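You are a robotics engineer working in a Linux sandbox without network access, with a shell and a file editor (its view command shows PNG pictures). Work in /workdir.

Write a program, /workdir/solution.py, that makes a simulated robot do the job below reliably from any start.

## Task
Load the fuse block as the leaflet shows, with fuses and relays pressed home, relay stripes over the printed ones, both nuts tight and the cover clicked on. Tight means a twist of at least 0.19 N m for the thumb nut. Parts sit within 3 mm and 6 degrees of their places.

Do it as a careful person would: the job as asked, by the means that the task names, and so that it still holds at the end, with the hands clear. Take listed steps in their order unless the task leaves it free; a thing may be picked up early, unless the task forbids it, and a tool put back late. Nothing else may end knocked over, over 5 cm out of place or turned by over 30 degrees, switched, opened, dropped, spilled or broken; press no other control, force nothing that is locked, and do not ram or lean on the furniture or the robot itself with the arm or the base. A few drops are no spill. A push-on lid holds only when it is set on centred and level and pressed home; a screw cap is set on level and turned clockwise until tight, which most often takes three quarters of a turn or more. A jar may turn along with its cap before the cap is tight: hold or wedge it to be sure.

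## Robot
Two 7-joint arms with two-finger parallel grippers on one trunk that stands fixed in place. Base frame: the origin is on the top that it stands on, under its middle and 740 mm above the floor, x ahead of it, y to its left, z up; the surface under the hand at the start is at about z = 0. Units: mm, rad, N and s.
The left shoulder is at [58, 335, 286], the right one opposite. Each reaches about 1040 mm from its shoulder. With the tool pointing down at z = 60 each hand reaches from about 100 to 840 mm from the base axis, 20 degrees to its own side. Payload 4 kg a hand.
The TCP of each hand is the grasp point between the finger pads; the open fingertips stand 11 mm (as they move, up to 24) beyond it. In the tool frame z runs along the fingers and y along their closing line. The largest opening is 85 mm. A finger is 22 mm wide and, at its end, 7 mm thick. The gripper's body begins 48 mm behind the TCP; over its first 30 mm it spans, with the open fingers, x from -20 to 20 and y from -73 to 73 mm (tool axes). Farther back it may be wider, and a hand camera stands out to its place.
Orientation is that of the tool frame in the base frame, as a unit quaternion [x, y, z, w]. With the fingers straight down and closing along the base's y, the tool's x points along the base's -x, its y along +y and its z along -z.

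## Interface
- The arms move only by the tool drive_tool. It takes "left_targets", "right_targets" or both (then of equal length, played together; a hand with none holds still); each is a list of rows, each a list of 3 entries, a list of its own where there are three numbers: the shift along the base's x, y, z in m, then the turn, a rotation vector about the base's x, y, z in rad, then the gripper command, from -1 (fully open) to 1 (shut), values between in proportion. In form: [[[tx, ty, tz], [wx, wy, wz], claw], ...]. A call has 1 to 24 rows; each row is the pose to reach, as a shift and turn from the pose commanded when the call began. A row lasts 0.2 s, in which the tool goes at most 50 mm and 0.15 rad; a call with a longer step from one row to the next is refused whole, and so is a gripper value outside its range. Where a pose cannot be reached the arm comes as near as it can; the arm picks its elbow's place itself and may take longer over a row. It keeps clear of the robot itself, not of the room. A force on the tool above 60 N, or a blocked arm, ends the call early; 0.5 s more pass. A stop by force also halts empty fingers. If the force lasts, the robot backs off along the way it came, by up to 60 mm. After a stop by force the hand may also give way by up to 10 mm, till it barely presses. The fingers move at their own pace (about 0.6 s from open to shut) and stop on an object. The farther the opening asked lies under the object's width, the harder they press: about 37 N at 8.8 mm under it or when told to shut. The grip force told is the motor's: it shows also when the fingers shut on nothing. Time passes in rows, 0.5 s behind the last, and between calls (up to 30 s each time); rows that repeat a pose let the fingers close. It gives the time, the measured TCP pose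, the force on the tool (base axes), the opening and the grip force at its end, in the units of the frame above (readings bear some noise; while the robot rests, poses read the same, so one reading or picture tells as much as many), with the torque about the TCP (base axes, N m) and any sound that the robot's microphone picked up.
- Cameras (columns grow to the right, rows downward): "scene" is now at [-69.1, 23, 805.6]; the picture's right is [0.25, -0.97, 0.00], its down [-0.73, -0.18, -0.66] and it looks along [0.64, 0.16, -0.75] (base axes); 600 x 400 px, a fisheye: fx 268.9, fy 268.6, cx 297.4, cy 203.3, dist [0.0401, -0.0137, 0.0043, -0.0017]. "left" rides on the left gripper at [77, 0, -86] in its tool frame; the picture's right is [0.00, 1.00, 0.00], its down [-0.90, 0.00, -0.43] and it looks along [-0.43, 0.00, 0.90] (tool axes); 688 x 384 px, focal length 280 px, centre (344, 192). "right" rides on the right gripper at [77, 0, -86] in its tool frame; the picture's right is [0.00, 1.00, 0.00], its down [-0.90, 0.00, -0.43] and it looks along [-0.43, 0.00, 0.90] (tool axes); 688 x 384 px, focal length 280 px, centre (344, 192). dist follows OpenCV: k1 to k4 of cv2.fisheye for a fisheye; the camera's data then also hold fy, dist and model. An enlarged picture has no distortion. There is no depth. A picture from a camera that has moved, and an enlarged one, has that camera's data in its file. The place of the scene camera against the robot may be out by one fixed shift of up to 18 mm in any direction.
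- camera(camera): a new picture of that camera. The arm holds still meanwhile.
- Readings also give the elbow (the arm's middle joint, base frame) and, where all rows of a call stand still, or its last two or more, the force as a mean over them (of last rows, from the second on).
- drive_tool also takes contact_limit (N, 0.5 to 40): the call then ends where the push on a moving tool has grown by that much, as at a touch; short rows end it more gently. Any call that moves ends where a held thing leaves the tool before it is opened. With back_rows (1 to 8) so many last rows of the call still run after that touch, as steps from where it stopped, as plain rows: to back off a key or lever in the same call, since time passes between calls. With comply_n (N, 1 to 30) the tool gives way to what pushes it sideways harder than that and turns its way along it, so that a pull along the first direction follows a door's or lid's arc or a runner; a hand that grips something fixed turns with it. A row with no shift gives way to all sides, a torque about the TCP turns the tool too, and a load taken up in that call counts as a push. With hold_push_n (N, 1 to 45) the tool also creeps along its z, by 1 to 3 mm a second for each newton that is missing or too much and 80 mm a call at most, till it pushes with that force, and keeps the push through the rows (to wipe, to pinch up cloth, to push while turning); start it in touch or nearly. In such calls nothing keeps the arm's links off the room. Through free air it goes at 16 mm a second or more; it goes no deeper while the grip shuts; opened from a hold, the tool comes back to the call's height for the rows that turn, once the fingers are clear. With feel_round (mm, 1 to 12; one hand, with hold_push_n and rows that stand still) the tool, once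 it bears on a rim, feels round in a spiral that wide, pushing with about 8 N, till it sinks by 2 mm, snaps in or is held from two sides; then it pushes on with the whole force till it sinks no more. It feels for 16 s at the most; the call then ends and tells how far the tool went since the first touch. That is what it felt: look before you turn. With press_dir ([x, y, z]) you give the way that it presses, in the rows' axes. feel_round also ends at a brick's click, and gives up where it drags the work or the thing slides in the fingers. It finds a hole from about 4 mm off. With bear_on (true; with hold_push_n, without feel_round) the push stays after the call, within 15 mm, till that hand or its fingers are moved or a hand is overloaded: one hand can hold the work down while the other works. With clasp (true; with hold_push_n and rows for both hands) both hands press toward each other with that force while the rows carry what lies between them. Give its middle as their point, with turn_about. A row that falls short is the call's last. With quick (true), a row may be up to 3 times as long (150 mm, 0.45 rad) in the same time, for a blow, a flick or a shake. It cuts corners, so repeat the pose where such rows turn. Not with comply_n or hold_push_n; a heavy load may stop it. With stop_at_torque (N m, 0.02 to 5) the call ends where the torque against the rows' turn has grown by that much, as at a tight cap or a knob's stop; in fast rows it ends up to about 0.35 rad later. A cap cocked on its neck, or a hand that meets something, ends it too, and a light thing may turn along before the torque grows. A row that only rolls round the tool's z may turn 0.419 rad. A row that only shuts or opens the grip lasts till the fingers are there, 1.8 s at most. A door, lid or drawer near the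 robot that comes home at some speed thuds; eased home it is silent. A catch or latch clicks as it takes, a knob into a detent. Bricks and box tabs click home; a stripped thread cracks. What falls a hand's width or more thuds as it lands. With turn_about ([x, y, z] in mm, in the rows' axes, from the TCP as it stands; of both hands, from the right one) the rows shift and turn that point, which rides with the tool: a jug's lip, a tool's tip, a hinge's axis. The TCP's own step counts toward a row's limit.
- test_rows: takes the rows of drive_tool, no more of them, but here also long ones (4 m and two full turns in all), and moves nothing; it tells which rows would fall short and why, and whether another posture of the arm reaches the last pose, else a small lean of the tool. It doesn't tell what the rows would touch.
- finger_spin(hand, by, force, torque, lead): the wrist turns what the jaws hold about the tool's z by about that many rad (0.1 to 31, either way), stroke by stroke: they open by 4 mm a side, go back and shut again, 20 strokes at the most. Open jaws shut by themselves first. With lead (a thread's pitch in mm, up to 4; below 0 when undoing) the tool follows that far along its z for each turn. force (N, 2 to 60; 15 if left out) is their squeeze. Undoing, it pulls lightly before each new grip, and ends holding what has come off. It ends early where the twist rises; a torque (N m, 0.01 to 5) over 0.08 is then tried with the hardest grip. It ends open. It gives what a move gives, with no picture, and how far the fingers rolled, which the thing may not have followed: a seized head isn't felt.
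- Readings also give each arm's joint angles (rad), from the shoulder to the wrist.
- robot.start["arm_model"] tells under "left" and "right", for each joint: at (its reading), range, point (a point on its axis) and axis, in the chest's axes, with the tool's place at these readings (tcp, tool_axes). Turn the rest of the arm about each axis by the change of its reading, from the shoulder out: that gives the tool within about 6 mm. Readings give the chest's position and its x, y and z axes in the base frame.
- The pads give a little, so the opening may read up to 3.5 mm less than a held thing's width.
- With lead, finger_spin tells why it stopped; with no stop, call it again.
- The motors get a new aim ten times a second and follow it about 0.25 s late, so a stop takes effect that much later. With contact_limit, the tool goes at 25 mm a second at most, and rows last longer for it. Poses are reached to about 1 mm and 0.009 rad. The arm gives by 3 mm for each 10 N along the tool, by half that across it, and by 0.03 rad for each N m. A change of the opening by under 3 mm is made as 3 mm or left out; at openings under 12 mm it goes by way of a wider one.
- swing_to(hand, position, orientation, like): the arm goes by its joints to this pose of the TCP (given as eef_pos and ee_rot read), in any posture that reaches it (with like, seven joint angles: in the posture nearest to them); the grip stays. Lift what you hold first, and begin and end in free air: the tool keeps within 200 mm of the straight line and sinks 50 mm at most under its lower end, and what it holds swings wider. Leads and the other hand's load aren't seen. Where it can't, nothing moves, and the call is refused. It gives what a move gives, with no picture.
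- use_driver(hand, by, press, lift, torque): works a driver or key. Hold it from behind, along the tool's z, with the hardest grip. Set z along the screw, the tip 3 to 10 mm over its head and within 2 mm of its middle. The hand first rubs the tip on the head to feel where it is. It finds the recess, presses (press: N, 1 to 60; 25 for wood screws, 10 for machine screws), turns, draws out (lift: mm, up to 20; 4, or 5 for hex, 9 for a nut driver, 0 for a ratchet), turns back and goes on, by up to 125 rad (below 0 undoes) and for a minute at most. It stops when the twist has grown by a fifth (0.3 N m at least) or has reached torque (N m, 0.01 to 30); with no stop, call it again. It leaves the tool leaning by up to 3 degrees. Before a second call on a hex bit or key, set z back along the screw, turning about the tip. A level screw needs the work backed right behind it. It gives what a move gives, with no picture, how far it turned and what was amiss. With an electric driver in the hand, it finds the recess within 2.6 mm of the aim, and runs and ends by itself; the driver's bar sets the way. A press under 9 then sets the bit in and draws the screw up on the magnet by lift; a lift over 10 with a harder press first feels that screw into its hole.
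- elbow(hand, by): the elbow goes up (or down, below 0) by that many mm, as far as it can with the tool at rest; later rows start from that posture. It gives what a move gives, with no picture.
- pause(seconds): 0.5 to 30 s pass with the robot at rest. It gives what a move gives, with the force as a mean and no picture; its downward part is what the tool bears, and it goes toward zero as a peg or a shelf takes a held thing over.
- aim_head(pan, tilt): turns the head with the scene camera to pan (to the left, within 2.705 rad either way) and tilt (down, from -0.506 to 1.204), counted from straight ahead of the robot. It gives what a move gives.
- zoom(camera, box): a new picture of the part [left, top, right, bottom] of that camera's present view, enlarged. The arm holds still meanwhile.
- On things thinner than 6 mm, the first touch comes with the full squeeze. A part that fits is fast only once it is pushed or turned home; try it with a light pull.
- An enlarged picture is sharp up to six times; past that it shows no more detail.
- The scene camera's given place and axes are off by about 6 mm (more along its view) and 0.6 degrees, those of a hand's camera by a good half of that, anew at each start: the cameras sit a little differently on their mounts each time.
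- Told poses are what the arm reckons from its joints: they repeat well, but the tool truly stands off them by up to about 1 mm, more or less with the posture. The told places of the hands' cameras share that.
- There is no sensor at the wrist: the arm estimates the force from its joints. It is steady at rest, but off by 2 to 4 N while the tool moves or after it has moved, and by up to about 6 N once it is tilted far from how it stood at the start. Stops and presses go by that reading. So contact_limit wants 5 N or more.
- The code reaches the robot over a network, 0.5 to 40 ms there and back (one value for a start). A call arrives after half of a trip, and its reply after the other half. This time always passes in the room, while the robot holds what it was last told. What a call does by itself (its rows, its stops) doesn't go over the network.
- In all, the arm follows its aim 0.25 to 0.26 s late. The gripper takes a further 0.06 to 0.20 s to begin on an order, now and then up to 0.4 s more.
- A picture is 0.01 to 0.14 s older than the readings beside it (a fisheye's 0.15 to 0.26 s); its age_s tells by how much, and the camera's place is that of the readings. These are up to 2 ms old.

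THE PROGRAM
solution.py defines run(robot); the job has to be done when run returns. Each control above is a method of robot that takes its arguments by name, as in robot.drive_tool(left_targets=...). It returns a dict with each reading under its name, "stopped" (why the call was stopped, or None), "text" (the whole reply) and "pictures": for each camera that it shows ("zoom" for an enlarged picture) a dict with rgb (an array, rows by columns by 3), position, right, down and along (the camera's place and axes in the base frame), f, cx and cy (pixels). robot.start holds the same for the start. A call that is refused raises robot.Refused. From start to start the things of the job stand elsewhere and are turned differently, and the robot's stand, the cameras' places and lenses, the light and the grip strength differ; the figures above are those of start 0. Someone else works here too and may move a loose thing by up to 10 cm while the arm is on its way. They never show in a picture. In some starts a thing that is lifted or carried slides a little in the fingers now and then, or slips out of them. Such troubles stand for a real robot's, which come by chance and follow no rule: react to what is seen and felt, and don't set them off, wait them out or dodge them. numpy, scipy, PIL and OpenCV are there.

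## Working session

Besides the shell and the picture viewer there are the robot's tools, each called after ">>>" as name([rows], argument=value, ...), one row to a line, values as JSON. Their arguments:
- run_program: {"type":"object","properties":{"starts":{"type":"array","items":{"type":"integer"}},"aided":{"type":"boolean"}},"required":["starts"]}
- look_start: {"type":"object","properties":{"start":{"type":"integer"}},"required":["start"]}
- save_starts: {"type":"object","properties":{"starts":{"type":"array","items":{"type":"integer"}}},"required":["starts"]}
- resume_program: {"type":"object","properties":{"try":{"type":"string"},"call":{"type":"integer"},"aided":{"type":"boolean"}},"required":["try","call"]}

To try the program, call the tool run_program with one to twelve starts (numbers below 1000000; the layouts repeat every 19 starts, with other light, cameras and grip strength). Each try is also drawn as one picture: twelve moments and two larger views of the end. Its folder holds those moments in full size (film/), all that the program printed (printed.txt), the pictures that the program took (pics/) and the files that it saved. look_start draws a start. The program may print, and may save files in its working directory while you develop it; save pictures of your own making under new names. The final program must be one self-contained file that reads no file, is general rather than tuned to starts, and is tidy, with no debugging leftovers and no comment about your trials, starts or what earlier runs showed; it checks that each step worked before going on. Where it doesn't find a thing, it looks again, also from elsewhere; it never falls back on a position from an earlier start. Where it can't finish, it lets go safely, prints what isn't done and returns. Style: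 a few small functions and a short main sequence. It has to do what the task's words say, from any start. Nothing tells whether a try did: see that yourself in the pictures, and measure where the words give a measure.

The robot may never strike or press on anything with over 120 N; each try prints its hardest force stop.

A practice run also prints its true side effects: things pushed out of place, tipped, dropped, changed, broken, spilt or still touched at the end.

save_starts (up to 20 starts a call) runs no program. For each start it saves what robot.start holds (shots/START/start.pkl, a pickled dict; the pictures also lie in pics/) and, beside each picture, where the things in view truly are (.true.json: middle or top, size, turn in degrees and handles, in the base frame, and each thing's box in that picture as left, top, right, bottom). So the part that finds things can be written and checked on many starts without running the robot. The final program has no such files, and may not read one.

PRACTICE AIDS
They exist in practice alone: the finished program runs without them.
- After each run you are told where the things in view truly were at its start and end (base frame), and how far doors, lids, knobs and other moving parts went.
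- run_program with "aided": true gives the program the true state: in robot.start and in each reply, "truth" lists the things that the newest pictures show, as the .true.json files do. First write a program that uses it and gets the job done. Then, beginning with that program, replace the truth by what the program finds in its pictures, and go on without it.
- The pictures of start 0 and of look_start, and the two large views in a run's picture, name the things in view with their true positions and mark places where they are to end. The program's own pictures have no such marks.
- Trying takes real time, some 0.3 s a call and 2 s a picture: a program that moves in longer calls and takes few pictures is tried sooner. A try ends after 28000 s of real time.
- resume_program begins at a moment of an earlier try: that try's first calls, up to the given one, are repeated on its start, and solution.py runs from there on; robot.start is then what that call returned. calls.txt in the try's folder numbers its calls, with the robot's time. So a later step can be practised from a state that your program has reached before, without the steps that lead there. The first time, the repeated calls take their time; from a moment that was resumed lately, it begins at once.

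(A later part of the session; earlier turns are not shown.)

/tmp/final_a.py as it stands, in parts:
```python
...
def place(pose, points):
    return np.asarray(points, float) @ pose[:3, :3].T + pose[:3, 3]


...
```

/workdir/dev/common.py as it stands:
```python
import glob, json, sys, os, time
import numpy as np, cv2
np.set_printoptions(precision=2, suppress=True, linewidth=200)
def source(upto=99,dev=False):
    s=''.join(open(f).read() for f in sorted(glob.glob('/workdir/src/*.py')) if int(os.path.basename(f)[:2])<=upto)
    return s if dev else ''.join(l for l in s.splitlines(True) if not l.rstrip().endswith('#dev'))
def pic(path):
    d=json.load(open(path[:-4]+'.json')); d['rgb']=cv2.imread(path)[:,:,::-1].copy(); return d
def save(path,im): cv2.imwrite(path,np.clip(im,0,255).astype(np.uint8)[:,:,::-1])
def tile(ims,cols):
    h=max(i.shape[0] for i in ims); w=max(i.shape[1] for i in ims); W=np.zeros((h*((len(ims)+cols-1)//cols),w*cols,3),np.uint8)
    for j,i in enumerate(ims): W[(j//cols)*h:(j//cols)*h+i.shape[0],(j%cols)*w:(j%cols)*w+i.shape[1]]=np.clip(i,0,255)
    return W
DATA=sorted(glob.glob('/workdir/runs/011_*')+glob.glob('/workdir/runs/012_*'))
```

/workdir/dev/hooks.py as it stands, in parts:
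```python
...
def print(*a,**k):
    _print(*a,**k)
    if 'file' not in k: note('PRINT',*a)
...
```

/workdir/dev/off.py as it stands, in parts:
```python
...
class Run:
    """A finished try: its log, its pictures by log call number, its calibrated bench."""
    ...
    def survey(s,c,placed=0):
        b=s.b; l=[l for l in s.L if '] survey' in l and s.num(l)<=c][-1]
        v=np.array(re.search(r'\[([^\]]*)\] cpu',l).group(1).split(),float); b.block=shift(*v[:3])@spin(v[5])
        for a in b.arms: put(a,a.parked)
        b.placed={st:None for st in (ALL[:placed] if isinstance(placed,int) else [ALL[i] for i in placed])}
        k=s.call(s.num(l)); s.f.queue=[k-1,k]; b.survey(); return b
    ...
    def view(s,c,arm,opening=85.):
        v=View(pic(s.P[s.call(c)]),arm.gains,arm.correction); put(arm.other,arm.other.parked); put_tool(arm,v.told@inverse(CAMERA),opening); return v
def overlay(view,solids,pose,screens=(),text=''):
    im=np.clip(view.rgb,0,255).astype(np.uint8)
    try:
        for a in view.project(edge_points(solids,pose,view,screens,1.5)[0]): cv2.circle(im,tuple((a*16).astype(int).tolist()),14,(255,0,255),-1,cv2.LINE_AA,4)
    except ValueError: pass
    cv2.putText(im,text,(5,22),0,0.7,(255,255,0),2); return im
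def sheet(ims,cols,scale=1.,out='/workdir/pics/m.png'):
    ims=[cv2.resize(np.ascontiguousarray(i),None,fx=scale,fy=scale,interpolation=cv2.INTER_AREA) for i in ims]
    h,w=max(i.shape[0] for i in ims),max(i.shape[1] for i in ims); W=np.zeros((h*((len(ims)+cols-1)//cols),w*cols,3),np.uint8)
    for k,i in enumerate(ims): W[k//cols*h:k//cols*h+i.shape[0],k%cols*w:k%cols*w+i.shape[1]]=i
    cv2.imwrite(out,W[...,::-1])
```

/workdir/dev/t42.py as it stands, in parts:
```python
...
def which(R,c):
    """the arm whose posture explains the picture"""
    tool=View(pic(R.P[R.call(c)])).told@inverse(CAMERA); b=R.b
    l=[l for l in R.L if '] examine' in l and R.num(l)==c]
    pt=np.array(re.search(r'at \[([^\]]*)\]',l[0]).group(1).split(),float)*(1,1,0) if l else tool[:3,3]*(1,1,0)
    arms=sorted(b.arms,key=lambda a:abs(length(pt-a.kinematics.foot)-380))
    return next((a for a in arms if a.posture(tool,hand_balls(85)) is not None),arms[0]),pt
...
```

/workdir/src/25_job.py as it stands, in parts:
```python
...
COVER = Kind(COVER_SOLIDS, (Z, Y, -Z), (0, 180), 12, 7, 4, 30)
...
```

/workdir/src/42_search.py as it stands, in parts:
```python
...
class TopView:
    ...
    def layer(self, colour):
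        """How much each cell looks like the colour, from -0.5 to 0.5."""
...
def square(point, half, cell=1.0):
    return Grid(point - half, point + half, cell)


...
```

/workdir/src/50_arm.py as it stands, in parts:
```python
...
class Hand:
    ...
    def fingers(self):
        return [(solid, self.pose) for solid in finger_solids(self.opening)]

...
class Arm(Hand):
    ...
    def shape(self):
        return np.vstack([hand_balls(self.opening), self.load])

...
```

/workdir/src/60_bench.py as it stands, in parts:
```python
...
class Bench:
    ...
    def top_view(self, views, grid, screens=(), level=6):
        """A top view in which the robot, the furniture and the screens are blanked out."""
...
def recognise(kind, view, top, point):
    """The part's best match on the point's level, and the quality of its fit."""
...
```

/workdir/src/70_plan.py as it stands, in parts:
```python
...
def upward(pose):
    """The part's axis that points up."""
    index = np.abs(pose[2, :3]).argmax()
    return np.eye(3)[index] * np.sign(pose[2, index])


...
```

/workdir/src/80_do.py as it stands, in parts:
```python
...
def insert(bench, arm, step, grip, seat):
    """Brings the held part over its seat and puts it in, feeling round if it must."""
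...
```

```bash
cd /workdir && cat src/70*
```

```text
# ---------------------------------------------------------------- choosing grips

Grip = namedtuple("Grip", "tool width")               # the tool's pose in the part's frame
Plan = namedtuple("Plan", "arm pose grip margin landing sighting")
STROKE = 26.0                                         # degrees either way that keep the fingers off the link
FINGER = 11.0                                         # half the width of a finger


def upward(pose):
    """The part's axis that points up."""
    index = np.abs(pose[2, :3]).argmax()
    return np.eye(3)[index] * np.sign(pose[2, index])


def pinch(kind, up, across, flip, lean=0.0, shared=False):
    """A grip from above. A shared one leaves the part's top end, or the cover's middle, to the other hand."""
    along, sine = np.cross(across, up), np.sin(lean * DEG)
    heights, sides = kind.corners @ up, kind.corners @ across
    level = kind.tips if up[2] > 0 else (kind.solids[0].corners @ up).max() - (10 if up[2] else 14)
    level = max(level, heights.min() + 1 + FINGER * abs(sine))
    centre = kind.middle
    if shared:
        centre = 55 * flip * along if kind is COVER else Z * (max(kind.tips - FINGER, 0) - 4)
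    tip = up * level + across * (sides.min() + sides.max()) / 2 + along * (centre @ along - np.clip(16 * sine, -8.5, 8.5))
    z = -up * np.cos(lean * DEG) - along * sine
    return Grip(frame(tip - z * fingertip(np.ptp(sides)), z, flip * along), np.ptp(sides))


def poke(point, lean, azimuth, roll):
    """The pose in which the shut fingertips touch the point, leaning toward the azimuth (degrees)."""
    out = heading(azimuth * DEG)
    tool = frame(point, -out * np.sin(lean * DEG) - Z * np.cos(lean * DEG), out) @ spin(roll)
    tips = place(tool, list(product((-FINGER, FINGER), (-7, 7), [fingertip(0)])))
    return shift(*point - tips[tips[:, 2] < tips[:, 2].min() + 1].mean(0)) @ tool


def laden(kind, grip):
    """Balls that fill the open hand and the part in it."""
    return np.vstack([hand_balls(min(grip.width + 12, 85)), balls(place(inverse(grip.tool), kind.corners), 0)])


def seating(bench, arm, step, grip):
    """The turn on its seat at which the arm can seat a part in this grip, or None."""
    tools = {angle: bench.block @ step.seat @ spin(angle) @ grip.tool for angle in step.kind.turns if angle % 180 == 0}
    rolls = {angle: abs(arm.kinematics.solve(tool)[6]) for angle, tool in tools.items()
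             if arm.reaches(tool, laden(step.kind, grip))}
    return min(rolls, key=lambda angle: min(rolls[angle], 0 if rolls[angle] < 2.8 and arm.close_to(tools[angle]) else 9),
               default=None)


def free_spots(bench, near, radius):
    """Points on the table: first the near ones with so much bare table all round, then tighter or outer ones."""
    points = Grid((80, -500), (560, 520), 30).points(0).reshape(-1, 3)
    lack, out = np.maximum([radius - BENCH_MAP.read(bench.space, points), np.abs(points[:, 1]) - 330], 0)
    return points[np.argsort(length(points - near) + 30 * lack + 3 * out)]


def takes(bench, arm, step, giver):
    """The arm's grips for seating a part that it gets from the giver's grip, the better view first."""
    grips = [pinch(step.kind, Z, Y, flip) for flip in (1, -1)]
    grips.sort(key=lambda grip: -grip.tool[:3, 0] @ giver[:3, 2])
    return [grip for grip in grips if seating(bench, arm, step, grip) is not None]


def meeting(bench, arm, step, grip, near):
    """A pose of the part, over bare table if it can be, at which the other hand can take it.

    The hands meet in a V, or head on and higher up if the part lay upside down.
    """
    camera, fingers = grip.tool[:3, 0], grip.tool[:3, 2]
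    down, height = (-camera, 220) if fingers[2] > 0.5 else (fingers - Z, 130)
    hands, points = frame(np.zeros(3), down, fingers + Z), free_spots(bench, near, 60)
    for take in takes(bench, arm.other, step, grip.tool):
        for point, angle in product([*points[:60:2], *points[60::5]], (0, 30, -30)):
            pose = frame(point + height * Z, -Z, heading((angle - 90 * arm.side) * DEG)) @ inverse(hands)
            joints = arm.posture(pose @ grip.tool, laden(step.kind, grip))
            if joints is not None and all(
                    arm.other.posture(pose @ shift(z=back) @ take.tool, hand_balls(take.width + 14), joints)
                    is not None for back in (0, 50)):
                return pose
    return None


def direct_grips(kind, pose):
    """Grips that lead to the seat without putting the part down, each with the part's pose."""
    up = upward(pose)
    if up[2] > 0:
        return [(pose @ spin(angle), pinch(kind, up, Y, flip))
                for angle in kind.turns if angle < 180 for flip in (1, -1)]
    across = np.cross(X, up) if kind is COVER else X if up[2] else np.cross(Z, up)
    if across[0] or kind.tips >= FINGER:
        return [(pose, pinch(kind, up, across, flip, shared=True)) for flip in (1, -1)]
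    return []


def leads_on(bench, arm, step, pose, grip):
    """Whether the arm can take the part so, and it or the other arm can then seat it."""
    key = arm.name, grip.tool.round(2).tobytes()
    if key not in bench.answers:
        way = seating(bench, arm, step, grip) if upward(pose)[2] > 0 else meeting(bench, arm, step, grip, pose[:3, 3])
        bench.answers[key] = way is not None
    return bench.answers[key] and arm.reaches(pose @ grip.tool, laden(step.kind, grip))


def landing(bench, arm, step, pose, grip):
    """A pose on bare table where the arm can put the part for a better grip, or None."""
    kind, shape = step.kind, laden(step.kind, grip)
    for point, angle in product(free_spots(bench, pose[:3, 3], 50)[:120:2], range(0, 360, 45)):
        spot = resting(kind.solids, upward(pose), point, angle)
        low = np.array([ball[:3] for ball in moved(spot @ grip.tool, shape) if ball[2] - ball[3] < 50])
        if BENCH_MAP.read(bench.space, low).min() > 20 and arm.reaches(spot @ grip.tool, shape) and any(
                leads_on(bench, taker, step, *each) for taker in bench.arms for each in direct_grips(kind, spot)):
            return spot
    return None


def catches(bench, tool, width, opening):
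    """Whether the fingers would meet a part on the block, while open or as they shut."""
    points = [(x, side * y, fingertip(width) - back) for x in np.linspace(-FINGER, FINGER, 5) for side in (-1, 1)
              for y in (width / 2 - 3, opening / 2, opening / 2 + 7) for back in (0, 4, 10, 18)]
    return bench.depth(place(tool, points), bench.parts()) > 1.2


def crowding(kind, sighting, tool, opening):
    """The area of other things under the open fingers."""
    top = sighting.top
    taken = (top.layer("bare") < 0.01).astype(np.uint8)
    own, fingers = np.zeros_like(taken), np.zeros_like(taken)
    for solid in kind.solids:
        paint(own, top.shadow(solid, sighting.pose), 1)
    for side in (-1, 1):
        corners = place(tool, [(x, side * (opening / 2 + y), fingertip(opening) - back)
                               for x in (-FINGER, FINGER) for y, back in ((0, 0), (8, 0), (14, 12), (18, 22))])
        corners = corners[corners[:, 2] < max(corners[:, 2].min() + 11, 28)]
        paint(fingers, cv2.convexHull(top.grid.pixels(corners).astype(np.float32))[:, 0], 1)
    return (taken & fingers & (1 - cv2.dilate(own, np.ones((5, 5))))).sum() * top.grid.cell ** 2


def untried(bench, tool):
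    """Whether the fingers have not failed in this pose before, either way round."""
    apart = [gap(tool @ spin(angle), other) for other in bench.blocked for angle in (0, 180)]
    return all(distance > 8 or angle > 0.2 for distance, angle in apart)


def nearest_arms(bench, sighting):
    return sorted(bench.arms, key=lambda arm: length(sighting.pose[:3, 3] - arm.kinematics.foot))


def plans(bench, step, sighting, tolerance):
    """Ways to take the part, best first: straight to its seat, or by way of a better place."""
    kind, up, arms = step.kind, upward(sighting.pose), nearest_arms(bench, sighting)

    def roomy(options):
        for (pose, grip), margin in product(options, (6, 3)):
            tool, opening = pose @ grip.tool, grip.width + 2 * margin
            if opening < 85 and untried(bench, tool) and not catches(bench, tool, grip.width, opening) and (
                    sighting.level or crowding(kind, sighting, tool, opening) <= tolerance):
                yield pose, grip, margin

    for arm, (pose, grip, margin) in product(arms, roomy(direct_grips(kind, sighting.pose))):
        if leads_on(bench, arm, step, pose, grip):
            yield Plan(arm, pose, grip, margin, None, sighting)
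    for lean in (0, 15, -15, 30, -30, 45, -45):
        options = [(sighting.pose, pinch(kind, up, across, flip, lean)) for across in (Y, X, Z)
                   if across @ up == 0 and (across[2] == 0 or abs(lean) < 20) for flip in (1, -1)]
        for arm, (pose, grip, margin) in product(arms, roomy(options)):
            if arm.reaches(pose @ grip.tool, laden(kind, grip)):
                spot = landing(bench, arm, step, pose, grip)
                if spot is not None:
                    yield Plan(arm, pose, grip, margin, spot, sighting)


def drags(bench, kind, sighting):
    """Ways to slide a hemmed-in part out to barer table, under the shut fingertips."""
    pose, shape, patch = sighting.pose, hand_balls(0), square(np.zeros(3), 1, 0.1).points(0)
    crown = np.append(place(pose, kind.middle)[:2], place(pose, kind.solids[0].corners)[:, 2].max())

    def bareness(move, radius):
        points = crown + move + radius * patch[length(patch) < 1]
        return np.any([top.grid.read(top.layer("bare"), points) > 0.01 for top in (sighting.top, bench.top)], 0).mean()

    def merit(move):
        aloof = min(ramp(length(crown + move - arm.kinematics.foot), 90, 150) for arm in bench.arms)
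        return 0.5 * aloof + bareness(move, 45) + sum(bareness(share * move, 20) for share in (0.4, 0.7, 1))

    moves = sorted((60 * heading(angle * DEG) for angle in range(0, 360, 20)), key=merit, reverse=True)
    for lean, arm, azimuth, roll in product((0, 20, 35, 45), nearest_arms(bench, sighting),
                                            range(0, 360, 30), (0, 180, 90, 270)):
        tool = poke(crown, lean, azimuth, roll)
        if not 0 < sighting.level < 15 and untried(bench, tool) and arm.reaches(tool, shape):
            for move in moves[:4]:
                if arm.reaches(shift(*move) @ tool, shape):
                    yield Plan(arm, pose, Grip(inverse(pose) @ tool, 0), 0, shift(*move) @ pose, sighting)


def choose(bench, step):
    """A plan for fetching the step's part: with the fingers well clear of other things, if it can be."""
    loose = sum(each.kind is step.kind and each not in bench.placed for stage in STAGES for each in stage)
    seen = []
    for sighting in islice(sightings(bench, step.kind), loose):
        seen.append(sighting)
        for plan in plans(bench, step, sighting, 15):
            return plan
        if sighting.level:
            break
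    for tolerance, sighting in product((60, None, 150, 400), seen[::-1]):
        for plan in plans(bench, step, sighting, tolerance) if tolerance else drags(bench, step.kind, sighting):
            return plan
    bench.blocked.clear()
    raise Trouble("the part cannot be taken" if seen else "the part is not in sight")


def on_nut(step, flip, angle=0.0, lift=0.0):
    """The tool's pose for turning a nut, in the block's frame. It is set off a little from the link's body."""
    away = np.sign(step.seat[0, 3] - np.mean(STUDS, 0)[0])
    return step.seat @ spin(angle) @ shift(3 * away, 0, lift - NUT.tips) @ pinch(NUT, Z, Y, flip).tool


def teamwork(bench, step):
    """The arm that is to turn a nut, its flip, and the pose in which the other hand holds the block down."""
    for arm, flip in product(sorted(bench.arms, key=lambda arm: -arm.side * bench.block[1, 0]), (-1, 1)):
        strokes = [arm.posture(bench.block @ on_nut(step, flip, angle, lift), hand_balls(36))
                   for angle, lift in ((-STROKE - 5, 0), (0, 0), (STROKE + 5, 0), (0, 70))]
        if any(joints is None for joints in strokes) or np.ptp(strokes, axis=0).max() > 1.5:
            continue
        for lean, azimuth, roll in product((30, 15), (180, 140, 220), (0, 180, 90, 270)):
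            hold = bench.block @ poke(np.array([*SOCKETS[0], 57]), lean, azimuth, roll)
            if all(arm.other.posture(pose, hand_balls(0) + (0, 0, 0, 10), joints) is not None
                   for joints in strokes for pose in (shift(z=-10) @ hold, shift(z=50) @ hold)):
                return arm, flip, hold
    raise Trouble("the nut is out of reach")
```

```bash
cd /workdir && cat src/80* src/90*
```

```text
# ---------------------------------------------------------------- handling parts

Placing = namedtuple("Placing", "arm seat grip clicks")    # with the clicks that the arm had heard before
SWAYS = (0, 1.5, -1.5, -3, 0, 3, 0)


def squeeze(arm, kind, grip):
    """Shuts the fingers on a part with full force."""
    if abs(arm.grip(grip.width - 12) - grip.width) > 4:
        raise Trouble("the fingers missed the part")
    arm.load = balls(place(inverse(grip.tool), kind.corners), 0)


def release(arm, width, away=50.0):
    """Opens the fingers a little and draws them back."""
    arm.grip(width + 11)
    arm.load = arm.load[:0]
    arm.line(arm.aim @ shift(z=-away))


def approach(bench, kind, plan):
    """Measures a resting part from close by, and brings the fingers down to it."""
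    arm, grip, sighting = plan.arm, plan.grip, plan.sighting
    bench.blocked.append(plan.pose @ grip.tool)
    arm.other.park()
    arm.width = grip.width + 2 * plan.margin
    arm.travel(shift(z=55) @ plan.pose @ grip.tool)
    middle, yaw = place(plan.pose, kind.middle), 120 / kind.size
    views = [arm.look(middle, 50 + kind.size)]
    pose, quality = measure(kind, plan.pose, views, (2.5, 2.5, 0.5, 0.3, 0.3, yaw), None, arm.fingers())
    if sighting.level or quality < 0.55:
        screens = arm.fingers()
        arm.line(shift(z=15) @ arm.aim @ shift(x=-40))
        views.append(arm.look(middle, 50 + kind.size))
        pose, quality = measure(kind, plan.pose, views, (3, 3, 5, 2 * yaw, 2 * yaw, yaw), None, screens)
    note_fit("pick", kind, pose, views[0], quality, len(views), pose[2, :3])  #dev
    if quality < (0.45 if sighting.trust < 1 else 0.3):
        raise Trouble("the part is no longer there")
    goal = (pose if quality > 0.45 else plan.pose) @ grip.tool
    arm.go(shift(z=42) @ goal)
    arm.line(goal, step=5, contact_limit=8)
    if gap(arm.pose, goal)[0] > (3.5 if grip.width else 9):
        raise Trouble("the fingers came down on something")


def pick(bench, kind, plan):
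    """Grips a resting part."""
    approach(bench, kind, plan)
    squeeze(plan.arm, kind, plan.grip)
    bench.blocked.pop()


def drag(bench, kind, plan):
    """Slides a part over the table, with the fingertips pressed on it."""
    arm = plan.arm
    approach(bench, kind, plan)
    arm.push(10, 5, press_dir=[0, 0, -1])
    if height_over(arm, plan.pose @ plan.grip.tool) < -5:
        raise Trouble("the fingers missed the part")
    note("drag", arm.pose[:3, 3], arm.reading("ft_force"))  #dev
    arm.line(nudged(arm.aim, (plan.landing - plan.pose)[:3, 3]), step=4, hold_push_n=10, press_dir=[0, 0, -1])
    note("dragged", arm.pose[:3, 3], arm.reading("ft_force"))  #dev
    arm.line(shift(z=50) @ arm.aim)


def put_down(arm, tool):
    """Lowers the held part on to the table."""
    arm.travel(shift(z=20) @ tool)
    arm.line(shift(z=-1) @ tool, step=2, contact_limit=6)
    arm.grip(arm.opening + 12)
    arm.load = arm.load[:0]
    arm.line(shift(z=50) @ arm.aim)


def in_hand(kind, tool, grip, view, screens, ways):
    """Where a held part truly is. It may have tipped, and moved along one of these axes of the tool.

    One picture can hardly tell the axes apart, but a part that has moved far has slid outward.
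    """
    best = (None, -1.0)
    for tip, far, way in product((0, 14, -14), (0, 7, 14, -7), ways):
        guess = tool @ shift(*far * way + 15 * Z) @ turn(Y * tip * DEG) @ shift(z=-15) @ inverse(grip.tool)
        spread = (*0.15 + 2.4 * way + 1.4 * Y, 0.7, 70 / kind.size, 0.7)
        pose, quality = measure(kind, guess, [view], spread, tool, screens)
        aside, _, out = np.abs(place(inverse(tool) @ pose @ grip.tool, 15 * Z) - 15 * Z)
        doubt = 0.12 * bool(tip) + 0.01 * min(out, 8) + 0.05 * max(aside - 3.5, 0) * (len(ways) - 1)
        best = max(best, (pose, quality - doubt), key=lambda each: each[1])
        if best[1] > 0.62 and aside < 4:
            break
    note_fit("in hand", kind, best[0], view, best[1], (grip.tool @ inverse(tool) @ best[0]), screens=screens)  #dev
    if best[1] < 0.35:
        raise Trouble("the part is not where it should be in the fingers")
    return best[0]


def by_stripe(pose, view):
    """The relay's pose, turned so that its stripe lies on the white."""
    stripe = np.linspace((-11, 10.5, 26), (11, 10.5, 26), 12)
    return max((pose @ spin(angle) for angle in (0, 90, 180, 270)),
               key=lambda each: np.median(sample(view.rgb, view.project(place(each, stripe))[None])))


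def hand_over(bench, giver, step, grip):
    """Passes a lying part to the other hand, which takes it by its top. Gives that hand's grip."""
    taker, kind = giver.other, step.kind
    pose = meeting(bench, giver, step, grip, giver.pose[:3, 3])
    if pose is None:
        raise Trouble("the hands cannot meet")
    giver.travel(pose @ grip.tool)
    options = [take for take in takes(bench, taker, step, grip.tool)
               if taker.posture(pose @ take.tool, hand_balls(take.width + 14), giver.joints) is not None]
    if not options:
        raise Trouble("the hands cannot meet")
    take = options[0]
    taker.width = take.width + 14
    taker.travel(pose @ shift(z=45) @ take.tool)
    view = taker.look(place(pose, kind.middle), 80)
    pose = in_hand(kind, giver.pose, grip, view, giver.fingers() + taker.fingers(), [Z])
    if kind is RELAY:
        pose = by_stripe(pose, view)
    taker.line(pose @ shift(z=45) @ take.tool)
    taker.line(pose @ shift(z=25) @ take.tool)
    taker.line(pose @ take.tool, step=5, contact_limit=8)
    if gap(taker.pose, pose @ take.tool)[0] > 4:
        taker.line(pose @ shift(z=45) @ take.tool)
        raise Trouble("the hands touched")
    note("take", (inverse(pose @ take.tool) @ taker.pose)[:3, 3])  #dev
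    take = Grip(inverse(pose) @ taker.pose, take.width)
    squeeze(taker, kind, take)
    release(giver, grip.width)
    giver.park()
    return take


def sight_seat(bench, arm, step, part):
    """Looks at the seat, with the step's part at that pose, and measures the block anew. Gives the view."""
    point, solids = step.seat[:3, 3], BLOCK + bench.parts(step)
    screens = arm.fingers() + arm.other.fingers() + screens_of(step.kind.solids, part)
    view = arm.look(place(bench.block @ step.seat, step.kind.middle), 90 + step.kind.size)
    pose, quality = fit_block(solids, [view], bench.block, screens, point)
    if quality < 0.7:
        farther = bench.search_block(solids, [view], bench.block, 18, range(-9, 10, 3), screens)
        pose, quality = farther if farther[1] > quality + 0.1 else (pose, quality)
    note_block(bench, pose, view, quality, screens, solids)  #dev
    if quality < 0.45:
        raise Trouble("the block is no longer there")
    bench.block = shift(*place(pose, point) - place(levelled(pose), point)) @ levelled(pose)
    return view


def take_aim(bench, arm, step, grip, on_rim=False):
    """Measures the block and the held part in one picture. Gives the grip as it truly is.

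    One picture cannot tell how deep the part sits in the fingers; resting on the rim does.
    """
    view = sight_seat(bench, arm, step, arm.pose @ inverse(grip.tool))
    if on_rim:
        error = (arm.pose @ inverse(grip.tool) - bench.block @ step.seat)[2, 3] - step.kind.rim
        grip = Grip(shift(z=np.clip(error, -4.5, 6)) @ grip.tool, grip.width)
    tool = inverse(in_hand(step.kind, arm.pose, grip, view, arm.fingers(), [X] if on_rim else [X, Z])) @ arm.pose
    if step.kind.press and place(tool, fingertip(grip.width) * Z)[2] > step.kind.corners[:, 2].max() - 5:
        raise Trouble("the part has slid too far out of the fingers")
    return Grip(tool, grip.width)


def height_over(arm, goal):
    return (arm.pose - goal)[2, 3]


def press(arm, force, sways=()):
    """Pushes the held part down till it clicks, or up to the force; then sways it by so many mm in turn.

    Under load the arm gives sideways, which would tip the part, so each step steers the tool back.
    """
    line, clicks = arm.pose, arm.clicks

    def step(sway):
        aside = ((line @ shift(x=sway) - arm.pose)[:3, 3] + 0.3 * arm.reading("ft_force")) * (1, 1, 0)
        down = np.clip(0.5 * (force + 2 - arm.reading("ft_force")[2]), -1, 3)
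        arm.play([nudged(arm.aim, aside - down * Z)] * 2)
        if sway: note("  step", sway, (arm.pose - line)[:3, 3], arm.reading("ft_force"), (arm.aim - line)[:3, 3], arm.clicks - clicks)  #dev

    for _ in range(12):
        if arm.clicks == clicks and arm.reading("ft_force")[2] < force:
            step(0)
    for sway in sways:
        if arm.clicks == clicks:
            step(sway)
    arm.line(nudged(arm.aim, (arm.pose - arm.aim)[:3, 3]))


def click_home(arm, force):
    clicks = arm.clicks
    press(arm, force, SWAYS)
    note("pressed", arm.clicks - clicks, (arm.pose - click_home.goal)[:3, 3], arm.reading("ft_force"))  #dev
    if arm.clicks == clicks:
        raise Trouble("the part does not click home")


def goes_home(arm, kind, goal, touch, clicks):
    """Tells whether the part is in. One that is low, or has sunk since it touched, is past the rim."""
    past_rim = height_over(arm, goal) < max(kind.gate, min(touch, kind.rim + 2) - 2.5)
    click_home.goal = goal  #dev
    if past_rim and kind.press and arm.clicks == clicks:
        click_home(arm, kind.press)
    return past_rim or arm.clicks > clicks


def goes_in(arm, kind, goal, start):
    """Lowers the part from the start height and pushes it. Tells whether it is in."""
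    clicks = arm.clicks
    arm.line(shift(z=start) @ goal, step=4, rest=1, contact_limit=9)
    if height_over(arm, goal) < start + 4:
        arm.line(shift(z=-3) @ goal, step=2, contact_limit=6)
    touch = height_over(arm, goal)
    if 2 < touch < start + 4:
        press(arm, 11)
    note("touch", touch, (arm.pose - goal)[:3, 3], arm.reading("ft_force"))  #dev
    if height_over(arm, goal) > kind.rim + 9:
        raise Trouble("something lies in the way")
    return goes_home(arm, kind, goal, touch, clicks)


def insert(bench, arm, step, grip, seat):
    """Brings the held part over its seat and puts it in, feeling round if it must."""
    kind, clicks = step.kind, arm.clicks
    hover = 58 - seat[2, 3] - kind.corners[:, 2].min()
    arm.carry(shift(z=hover) @ bench.block @ seat @ grip.tool)
    bench.placed[step] = Placing(arm, seat, grip, clicks)
    for _ in range(4):
        grip = take_aim(bench, arm, step, grip)
        goal = bench.block @ seat @ grip.tool
        arm.go(shift(z=hover) @ goal)
        if goes_in(arm, kind, goal, min(kind.rim + 14, hover)):
            return
        grip = take_aim(bench, arm, step, grip, on_rim=True)
        goal = bench.block @ seat @ grip.tool
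        arm.line(shift(z=5) @ arm.aim, step=3)
        if goes_in(arm, kind, goal, height_over(arm, goal)):
            return
        arm.push(11, feel_round=3)
        note("felt", (arm.pose - goal)[:3, 3], arm.reading("ft_force"))  #dev
        if goes_home(arm, kind, goal, 0, clicks):
            return
        arm.line(shift(z=hover - height_over(arm, goal)) @ arm.aim, step=8)
    raise Trouble("the part does not go in")


def seat_height(bench, arm, step):
    """How far above its seat the step's part is seen to sit. One that is half way in may lean."""
    view = sight_seat(bench, arm, step, bench.block @ step.seat)
    kind, seat = step.kind, bench.block @ step.seat
    screens = bench.loaded(step) + arm.fingers() + screens_of(BLOCK[:2], bench.block)
    pose, quality = measure(kind, seat, [view], (0.1, 0.1, 3, 0.1, 0.1, 0.1), None, screens)
    if quality < 0.5:
        guesses = [seat @ shift(z=-6) @ turn(Y * tip * DEG) @ shift(z=12) for tip in (0, 12, -12, 24, -24)]
        leaning = [measure(kind, guess, [view], (1, 1, 0.2, 1, 4, 1), seat, screens) for guess in guesses]
        pose, quality = max([(pose, quality)] + [(each, share - 0.25) for each, share in leaning], key=lambda each: each[1])
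    note_fit("seated", kind, pose, view, quality, inverse(seat) @ pose, screens=screens)  #dev
    if quality < 0.4:
        del bench.placed[step]
        bench.lost.append(seat[:3, 3] * (1, 1, 0))
        raise Trouble("the part is not in its seat")
    return (pose - seat)[2, 3]


def seat_part(bench, arm, step, grip):
    """Seats the held part and lets go of it. From here on it counts as placed, till a look says otherwise."""
    angle = seating(bench, arm, step, grip)
    if angle is None:
        raise Trouble("the seat is out of reach")
    insert(bench, arm, step, grip, step.seat @ spin(angle))
    release(arm, grip.width, 45)


def finish(bench, step):
    """Checks a placed part by its click, or else by sight.

    One that is not in is gripped anew, to be pressed home or taken out.
    """
    arm, seat, grip, clicks = bench.placed[step]
    kind, above = step.kind, shift(z=45) @ seat @ grip.tool
    if kind.press and arm.clicks > clicks:
        return
    if gap(arm.pose, bench.block @ above)[0] > 25:
        arm.width = grip.width + 11
        arm.travel(bench.block @ above)
    height = seat_height(bench, arm, step)
    if kind.press or height > 3:
        placing = bench.placed.pop(step)
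        arm.line(bench.block @ above)
        arm.line(shift(z=max(height, 0) - 44) @ bench.block @ above, step=5, contact_limit=8)
        squeeze(arm, kind, grip)
        if not kind.press:
            raise Trouble("the part is stuck half way")
        click_home.goal = bench.block @ seat @ grip.tool  #dev
        click_home(arm, kind.press + 6)
        bench.placed[step] = placing
        release(arm, grip.width, 45)
    if kind is NUT:
        tighten(bench, step)


def stroke(arm, block, step, flip):
    """Turns a nut by one stroke while pushing on it. Gives how far the hand sank meanwhile."""
    arm.line(block @ on_nut(step, flip, STROKE), step=6, swing=0.14)
    if arm.grip(14) < 21:
        raise Trouble("the fingers missed the nut")
    arm.line(block @ on_nut(step, flip, STROKE, -6))
    before = arm.pose
    push = arm.reading("ft_force")[2]  #dev
    arm.line(block @ on_nut(step, flip, -STROKE, -6), swing=0.07, rest=1)
    sunk = -height_over(arm, before)
    note("stroke", sunk, height_over(arm, arm.aim), push, arm.reading("ft_force"), arm.reading("moment")[2], arm.other.reading("ft_force"))  #dev
    arm.grip(35)
    return sunk


def tighten(bench, step):
    """Screws a nut down while the other hand holds the block.

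    The pads slide on the nut only at a twist well over the one asked for, and as they slide the
    hand's push makes it sink. The nut is tight when they go on doing so, long after it is seen to be down.
    """
    arm, flip, hold = teamwork(bench, step)
    arm.other.park()
    arm.width, arm.other.width = 35, 0
    arm.travel(bench.block @ on_nut(step, flip, 0, 45))
    arm.other.travel(hold)
    arm.other.push(25, 8, press_dir=[0, 0, -1], bear_on=True)
    note("holder", arm.other.name, flip, arm.other.pose[:3, 3] - hold[:3, 3], arm.other.reading("ft_force"))  #dev
    block, down, slid = shift(), 0, 0
    for _ in range(18):
        arm.line(bench.block @ on_nut(step, flip, 0, 40))
        down += seat_height(bench, arm, step) < -4.5
        if down > 3 and slid > 1:
            arm.other.line(shift(z=40) @ arm.other.aim)
            return
        block = bench.block if gap(block @ step.seat, bench.block @ step.seat)[0] > 3.5 else block
        arm.line(block @ on_nut(step, flip, STROKE, 25))
        slid = slid + 1 if np.median([stroke(arm, block, step, flip) for _ in range(6)]) > 1.5 else 0
        arm.line(shift(z=25) @ arm.aim)
    raise Trouble("the nut does not come tight")


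# ---------------------------------------------------------------- the sequence

def attempt(bench, step):
    """Fetches and seats one part. Tells whether it is in; it may only have got to a better place."""
    bench.survey()
    if step not in bench.placed:
        plan = choose(bench, step)
        note_plan(step, plan)  #dev
        arm, grip = plan.arm, plan.grip
        if not grip.width:
            drag(bench, step.kind, plan)
            return False
        pick(bench, step.kind, plan)
        if plan.landing is not None:
            put_down(arm, plan.landing @ grip.tool)
            return False
        if upward(plan.pose)[2] < 1:
            arm, grip = arm.other, hand_over(bench, arm, step, grip)
        seat_part(bench, arm, step, grip)
    finish(bench, step)
    return True


def lay_down(bench, arm):
    """Lays what the hand holds on bare table."""
    shape, room = arm.shape, max(50, length(arm.load[:, :2]).max() + 10)
    for point, angle in product(free_spots(bench, arm.aim[:3, 3], room), range(0, 360, 45)):
        tool = raised(frame(point - 50 * Z, -Z, heading(angle * DEG)), shape, 0)
        if arm.reaches(tool, shape):
            return put_down(arm, tool)


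def let_go(bench):
    """Frees the hands, an empty one first, and parks them."""
    for arm in sorted(bench.arms, key=lambda arm: len(arm.load)):
        with suppress(Trouble):
            if len(arm.load) and arm.opening > arm.width + 5:
                lay_down(bench, arm)
            elif gap(arm.pose, arm.parking)[0] > 10:
                release(arm, arm.opening, 40)
            arm.park()


def complete(bench, stage):
    """Does the steps of a stage in turn, and comes back to those that fail. Tells whether all are done."""
    for step, _ in product(stage * 2, range(8)):
        if _S.get(step, 0) > 3: continue  #dev
        try:
            if step not in bench.seated and attempt(bench, step):
                bench.seated.append(step)
        except Trouble as trouble:
            print(f"{step.name}: {trouble}")
            _S[step] = _S.get(step, 0) + (2 if "in sight" in str(trouble) else 0.6)  #dev
            bench.lost += [arm.aim[:3, 3] * (1, 1, 0) for arm in bench.arms if len(arm.load)]
            let_go(bench)
    return True  #dev
    return all(step in bench.seated for step in stage)


def run(robot):
    bench = Bench(robot)
    try:
        bench.calibrate()
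        all(complete(bench, stage) for stage in STAGES)
    except Trouble as trouble:
        print(trouble)
    let_go(bench)
    missing = [step.name for stage in STAGES for step in stage if step not in bench.seated]
    print("Not done: " + ", ".join(missing) if missing else "The fuse block is loaded.")
```

```bash
cd /workdir && cat dev/t62.py dev/t63.py dev/t65.py dev/off.py; ls runs | tail -30
```

```text
import sys,time; sys.path.insert(0,'/workdir/dev')
from off import *
import off
from t42 import which
off.note=lambda *a:None
ims=[]
for r,cs in (('050_start80',(1855,1890,1898,1903,1960,2003,2008)),('050_start81',(1994,2027,2045,2184,2189))):
    R=Run(r)
    for c in cs:
        b=R.survey(c,16); a,pt=which(R,c); v=R.view(c,a)
        top=b.top_view([v],square(pt,70+COVER.size/2),a.fingers()); t=time.time()
        out=[]
        for up in []:
            for m in [e for e in matches if upward(e.pose)@up>0][:2]:
                pose,q=fit(COVER.solids,m.pose,[v],(1.5,1.5,.3,.5,.5,200/187)); out.append('%s s%d q%.2f'%('ZYU'[[tuple(u) for u in COVER.rests].index(tuple(up))],m.score,q))
        m,q=recognise(COVER,v,top,pt); print(r,c,out,'->',upward(m.pose),round(q,2),round(m.share,2),place(m.pose,COVER.middle).round(),round(time.time()-t,1))
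        ims.append(overlay(v,COVER.solids,m.pose,text='%d q%.2f'%(c,q)))
sheet(ims,4,0.56)
import sys,time; sys.path.insert(0,'/workdir/dev')
from off import *
import off
from t42 import which
off.note=lambda *a:None
ims=[]; big=[]
for r,cs,pt in (('052_start83',(237,243,249,252),(470,-60,0)),):
    R=Run(r); pt=np.array(pt,float)
    for c in cs:
        b=R.survey(c,0); a,_=which(R,c); v=R.view(c,a)
        top=b.top_view([v],square(pt,130),a.fingers()); rgb=top.rgb
        g=lambda x:np.dstack([np.clip(x,0,255)]*3)
        m,q=recognise(COVER,v,top,pt)
        ims.append(np.vstack([np.hstack([np.clip(rgb*(.5+.5*top.seen[...,None])*1.4,0,255),g((top.layer('clear')+.5)*255)]).astype(np.uint8),cv2.resize(overlay(v,COVER.solids,m.pose,text='%.2f'%q),(520,290))]))
sheet(ims,4,0.75)
import sys,time; sys.path.insert(0,'/workdir/dev')
from off import *
import off
from t42 import which
off.note=lambda *a:None
ims=[]
for r,cs in (('052_start83',(237,243,249)),('050_start81',(2027,2045,2184)),('052_start80',(175,214)),('052_start76',(252,))):
    R=Run(r)
    for c in cs:
        b=R.survey(c,0); a,_=which(R,c); v=R.view(c,a); g=cv2.GaussianBlur(greenness(v.rgb),(0,0),1.5)
        ims.append(cv2.applyColorMap(np.clip((g-0.2)/0.25*255,0,255).astype(np.uint8),cv2.COLORMAP_TURBO)[...,::-1])
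sheet(ims,3,0.7)
import sys,pickle,re; sys.path.insert(0,'/workdir/dev')
from common import *
import builtins
exec(source(dev=True))
def note(*a): print(*[round(x,2) if isinstance(x,float) else x for x in a])
def note_survey(*a): pass
def note_call(*a): pass
def note_plan(*a): pass
def note_block(*a): pass
def note_fit(tag,kind,pose,view,q,*more,screens=()): print(tag,'q',round(q,2),place(pose,kind.middle).round(1),upward(pose),*more)
def rundir(r): return sorted(glob.glob('/workdir/runs/%s*'%r))[0]
def callpics(r):
    """call number -> picture path"""
    d=rundir(r); calls=[l.split() for l in open(d+'/calls.txt')]; nums=[int(c[0]) for c in calls if c[-1] in('zoom','camera')]
    fs=sorted([f for f in glob.glob(d+'/pics/*.png') if not os.path.basename(f).startswith('000')],key=lambda f:int(os.path.basename(f).split('_')[0]))
    assert len(fs)==len(nums),(len(fs),len(nums)); return dict(zip(nums,fs))
class Fake:
    class Refused(Exception): pass
    def __init__(s,r):
        s.dir=rundir(r); s.layout=int(s.dir.split('start')[-1])%19
        s.start=pickle.load(open('/workdir/shots/%d/start.pkl'%s.layout,'rb')); s.pics=callpics(r); s.queue=[]
        s.start['pictures']={n:pic(s.dir+'/pics/000_%s.png'%n) for n in('scene','left','right')}
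    def aim_head(s,**k): pass
    def camera(s,**k): return {'pictures':{'scene':pic(s.pics[2])}}
    def zoom(s,**k):
        p=pic(s.pics[s.queue.pop(0)]); p['position']=np.array(p['position']); return {'pictures':{'zoom':p}}
def put(arm,joints,opening=85.):
    p=arm.kinematics.forward(joints)[0]; n=arm.name
    arm.readings.update({n+'_eef_pos':p[:3,3],n+'_ee_rot':Rotation.from_matrix(p[:3,:3]).as_quat(),n+'_joint angles':joints,n+'_opening':opening}); arm.aim=p
ALL=[s for st in STAGES for s in st]
def bench_at(r,call,seated=0):
    f=Fake(r); b=Bench(f); b.park=lambda:None
    for a in b.arms: put(a,a.parked)
    L=open(f.dir+'/log.txt').read()
    m=re.search(r'calibrated .*\] \[([^\]]*)\]\n',L); b.offset=np.array(m.group(1).split(),float)
    m=re.search(r'\[%d\|\d+\] survey d\d+ \[([^\]]*)\]'%call,L); v=np.array(m.group(1).split(),float); b.block=shift(*v[:3])@spin(v[5])
    b.seated=ALL[:seated] if isinstance(seated,int) else [ALL[i] for i in seated]
    b.find_furniture_later=b.seated
    k=max(k for k in f.pics if k<=call and k-1 in f.pics); f.queue=[k-1,k]; b.survey()
    b.placed={s:None for s in b.seated}; f.queue=[k-1,k]; b.survey()
    f.later=sorted(j for j in f.pics if j>k)
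    return f,b
def sighting_at(f,b,kind,n,point):
    """examine with the n-th picture after the survey"""
    p=pic(f.pics[f.later[n]]); arm=b.arms[0]
    best=min(b.arms,key=lambda a:abs(length(np.array(point)-a.kinematics.foot)-380))
    v=View(p,best.gains); tool=v.told@inverse(CAMERA); j=best.kinematics.solve(tool)
    if j is not None: put(best,j)
    g=globals(); old=g['look_at']; g['look_at']=lambda *a:(best,v)
    try: return examine(b,kind,np.array(point,float),5)
    finally: g['look_at']=old
def put_tool(arm,tool,opening):
    j=arm.kinematics.solve(tool); n=arm.name
    if j is not None: arm.readings[n+'_joint angles']=j
    arm.readings.update({n+'_eef_pos':tool[:3,3],n+'_ee_rot':Rotation.from_matrix(tool[:3,:3]).as_quat(),n+'_opening':opening}); arm.aim=tool
class Run:
    """A finished try: its log, its pictures by log call number, its calibrated bench."""
    def __init__(s,r):
        s.r=r; s.dir=rundir(r); s.L=open(s.dir+'/log.txt').read().splitlines(); s.P=callpics(r)
        s.refused=[s.num(l) for l in s.L if 'swing refused' in l]
        s.surveys=[s.num(l) for l in s.L if '] survey' in l]
        s.f=Fake(r); b=s.b=Bench(s.f); b.park=lambda:None
        b.offset=np.array(re.search(r'calibrated .*\] \[([^\]]*)\]\n','\n'.join(s.L)).group(1).split(),float)
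        s.survey(s.surveys[1]); c=s.dir+'/corr.pkl'
        if not os.path.exists(c):
            out={}
            for arm in b.arms:
                S=[]
                for l in s.L:
                    if 'calibration view '+arm.name in l:
                        v=s.view(s.num(l),arm); pose,q=b.search_block(BLOCK,[v],b.block,45,(-3,0,3),arm.fingers()); S+=[(v,pose)]*int(q>0.6)
                out[arm.name]=calibrate(S)[0]
            pickle.dump(out,open(c,'wb'))
        for arm in b.arms: arm.correction=pickle.load(open(c,'rb'))[arm.name]
    def num(s,l): return int(re.match(r'\[(\d+)\|',l).group(1))
    def call(s,c): c-=sum(x<=c for x in s.refused); return max(k for k in s.P if k<=c)
    def survey(s,c,placed=0):
        b=s.b; l=[l for l in s.L if '] survey' in l and s.num(l)<=c][-1]
        v=np.array(re.search(r'\[([^\]]*)\] cpu',l).group(1).split(),float); b.block=shift(*v[:3])@spin(v[5])
        for a in b.arms: put(a,a.parked)
        b.placed={st:None for st in (ALL[:placed] if isinstance(placed,int) else [ALL[i] for i in placed])}
        k=s.call(s.num(l)); s.f.queue=[k-1,k]; b.survey(); return b
    def arm(s,c):
        tool=View(pic(s.P[s.call(c)])).told@inverse(CAMERA); return None
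    def view(s,c,arm,opening=85.):
        v=View(pic(s.P[s.call(c)]),arm.gains,arm.correction); put(arm.other,arm.other.parked); put_tool(arm,v.told@inverse(CAMERA),opening); return v
def overlay(view,solids,pose,screens=(),text=''):
    im=np.clip(view.rgb,0,255).astype(np.uint8)
    try:
        for a in view.project(edge_points(solids,pose,view,screens,1.5)[0]): cv2.circle(im,tuple((a*16).astype(int).tolist()),14,(255,0,255),-1,cv2.LINE_AA,4)
    except ValueError: pass
    cv2.putText(im,text,(5,22),0,0.7,(255,255,0),2); return im
def sheet(ims,cols,scale=1.,out='/workdir/pics/m.png'):
    ims=[cv2.resize(np.ascontiguousarray(i),None,fx=scale,fy=scale,interpolation=cv2.INTER_AREA) for i in ims]
    h,w=max(i.shape[0] for i in ims),max(i.shape[1] for i in ims); W=np.zeros((h*((len(ims)+cols-1)//cols),w*cols,3),np.uint8)
    for k,i in enumerate(ims): W[k//cols*h:k//cols*h+i.shape[0],k%cols*w:k%cols*w+i.shape[1]]=i
    cv2.imwrite(out,W[...,::-1])
048_start62
048_start63
048_start64
048_start67
048_start68
048_start70
048_start71
048_start72
048_start73
049_start58
049_start63
049_start67
049_start71
050_start74
050_start75
050_start76
050_start77
050_start78
050_start79
050_start80
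050_start81
050_start82
050_start83
050_start84
050_start85
051_start80
052_start76
052_start80
052_start83
052_start85
```

```bash
cd /workdir && cat > dev/t66.py <<'E'
import sys,time; sys.path.insert(0,'/workdir/dev')
from off import *
import off
from t42 import which
off.note=lambda *a:None
ims=[]
for r,cs in (('052_start83',(237,243,249,252)),('050_start81',(2027,2045,2184)),('052_start80',(175,214)),('052_start76',(252,)),('050_start80',(1855,1890))):
    R=Run(r)
    for c in cs:
        b=R.survey(c,0 if r[:3]=='052' else 16); a,pt=which(R,c); v=R.view(c,a)
        if r=='052_start83': pt=np.array([470.,-60,0])
        top=b.top_view([v],square(pt,70+COVER.size/2),a.fingers()); rgb=top.rgb
        g=lambda x:np.dstack([np.clip(x,0,255)]*3)
        m,q=recognise(COVER,v,top,pt)
        print(r,c,upward(m.pose),round(q,2),round(m.share,2),place(m.pose,COVER.middle).round())
        ims.append(np.vstack([np.hstack([np.clip(rgb*(.5+.5*top.seen[...,None])*1.4,0,255),g((top.layer('clear')+.5)*255)]).astype(np.uint8),cv2.resize(overlay(v,COVER.solids,m.pose,text='%.2f'%q),(654,365))[:,:2*rgb.shape[1]]]))
sheet(ims,4,0.6)
E
time python3 dev/t66.py
```

```text
052_start83 237 [-0. -0. -1.] 0.37 0.16 [481. -59.  15.]
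052_start83 243 [0. 1. 0.] 0.51 0.18 [475. -68.  21.]
052_start83 249 [0. 1. 0.] 0.58 0.15 [472. -57.  20.]
052_start83 252 [0. 1. 0.] 0.61 0.13 [473. -57.  20.]
050_start81 2027 [-0. -0. -1.] 0.77 0.32 [486. -71.  15.]
050_start81 2045 [0. 1. 0.] 0.67 0.3 [489. -69.  21.]
050_start81 2184 [-0. -0. -1.] 0.53 0.43 [486. -68.  15.]
052_start80 175 [-0. -0. -1.] 0.88 0.26 [389. -61.  15.]
052_start80 214 [-0. -0. -1.] 0.81 0.66 [390. -62.  15.]
052_start76 252 [-0. -0. -1.] 0.75 0.77 [442.  38.  15.]
050_start80 1855 [0. 0. 1.] 0.82 0.91 [444. -52.  15.]
050_start80 1890 [0. 1. 0.] 0.79 0.85 [445. -62.  21.]
real	1m18.987s
user	1m23.717s
sys	0m3.042s
```

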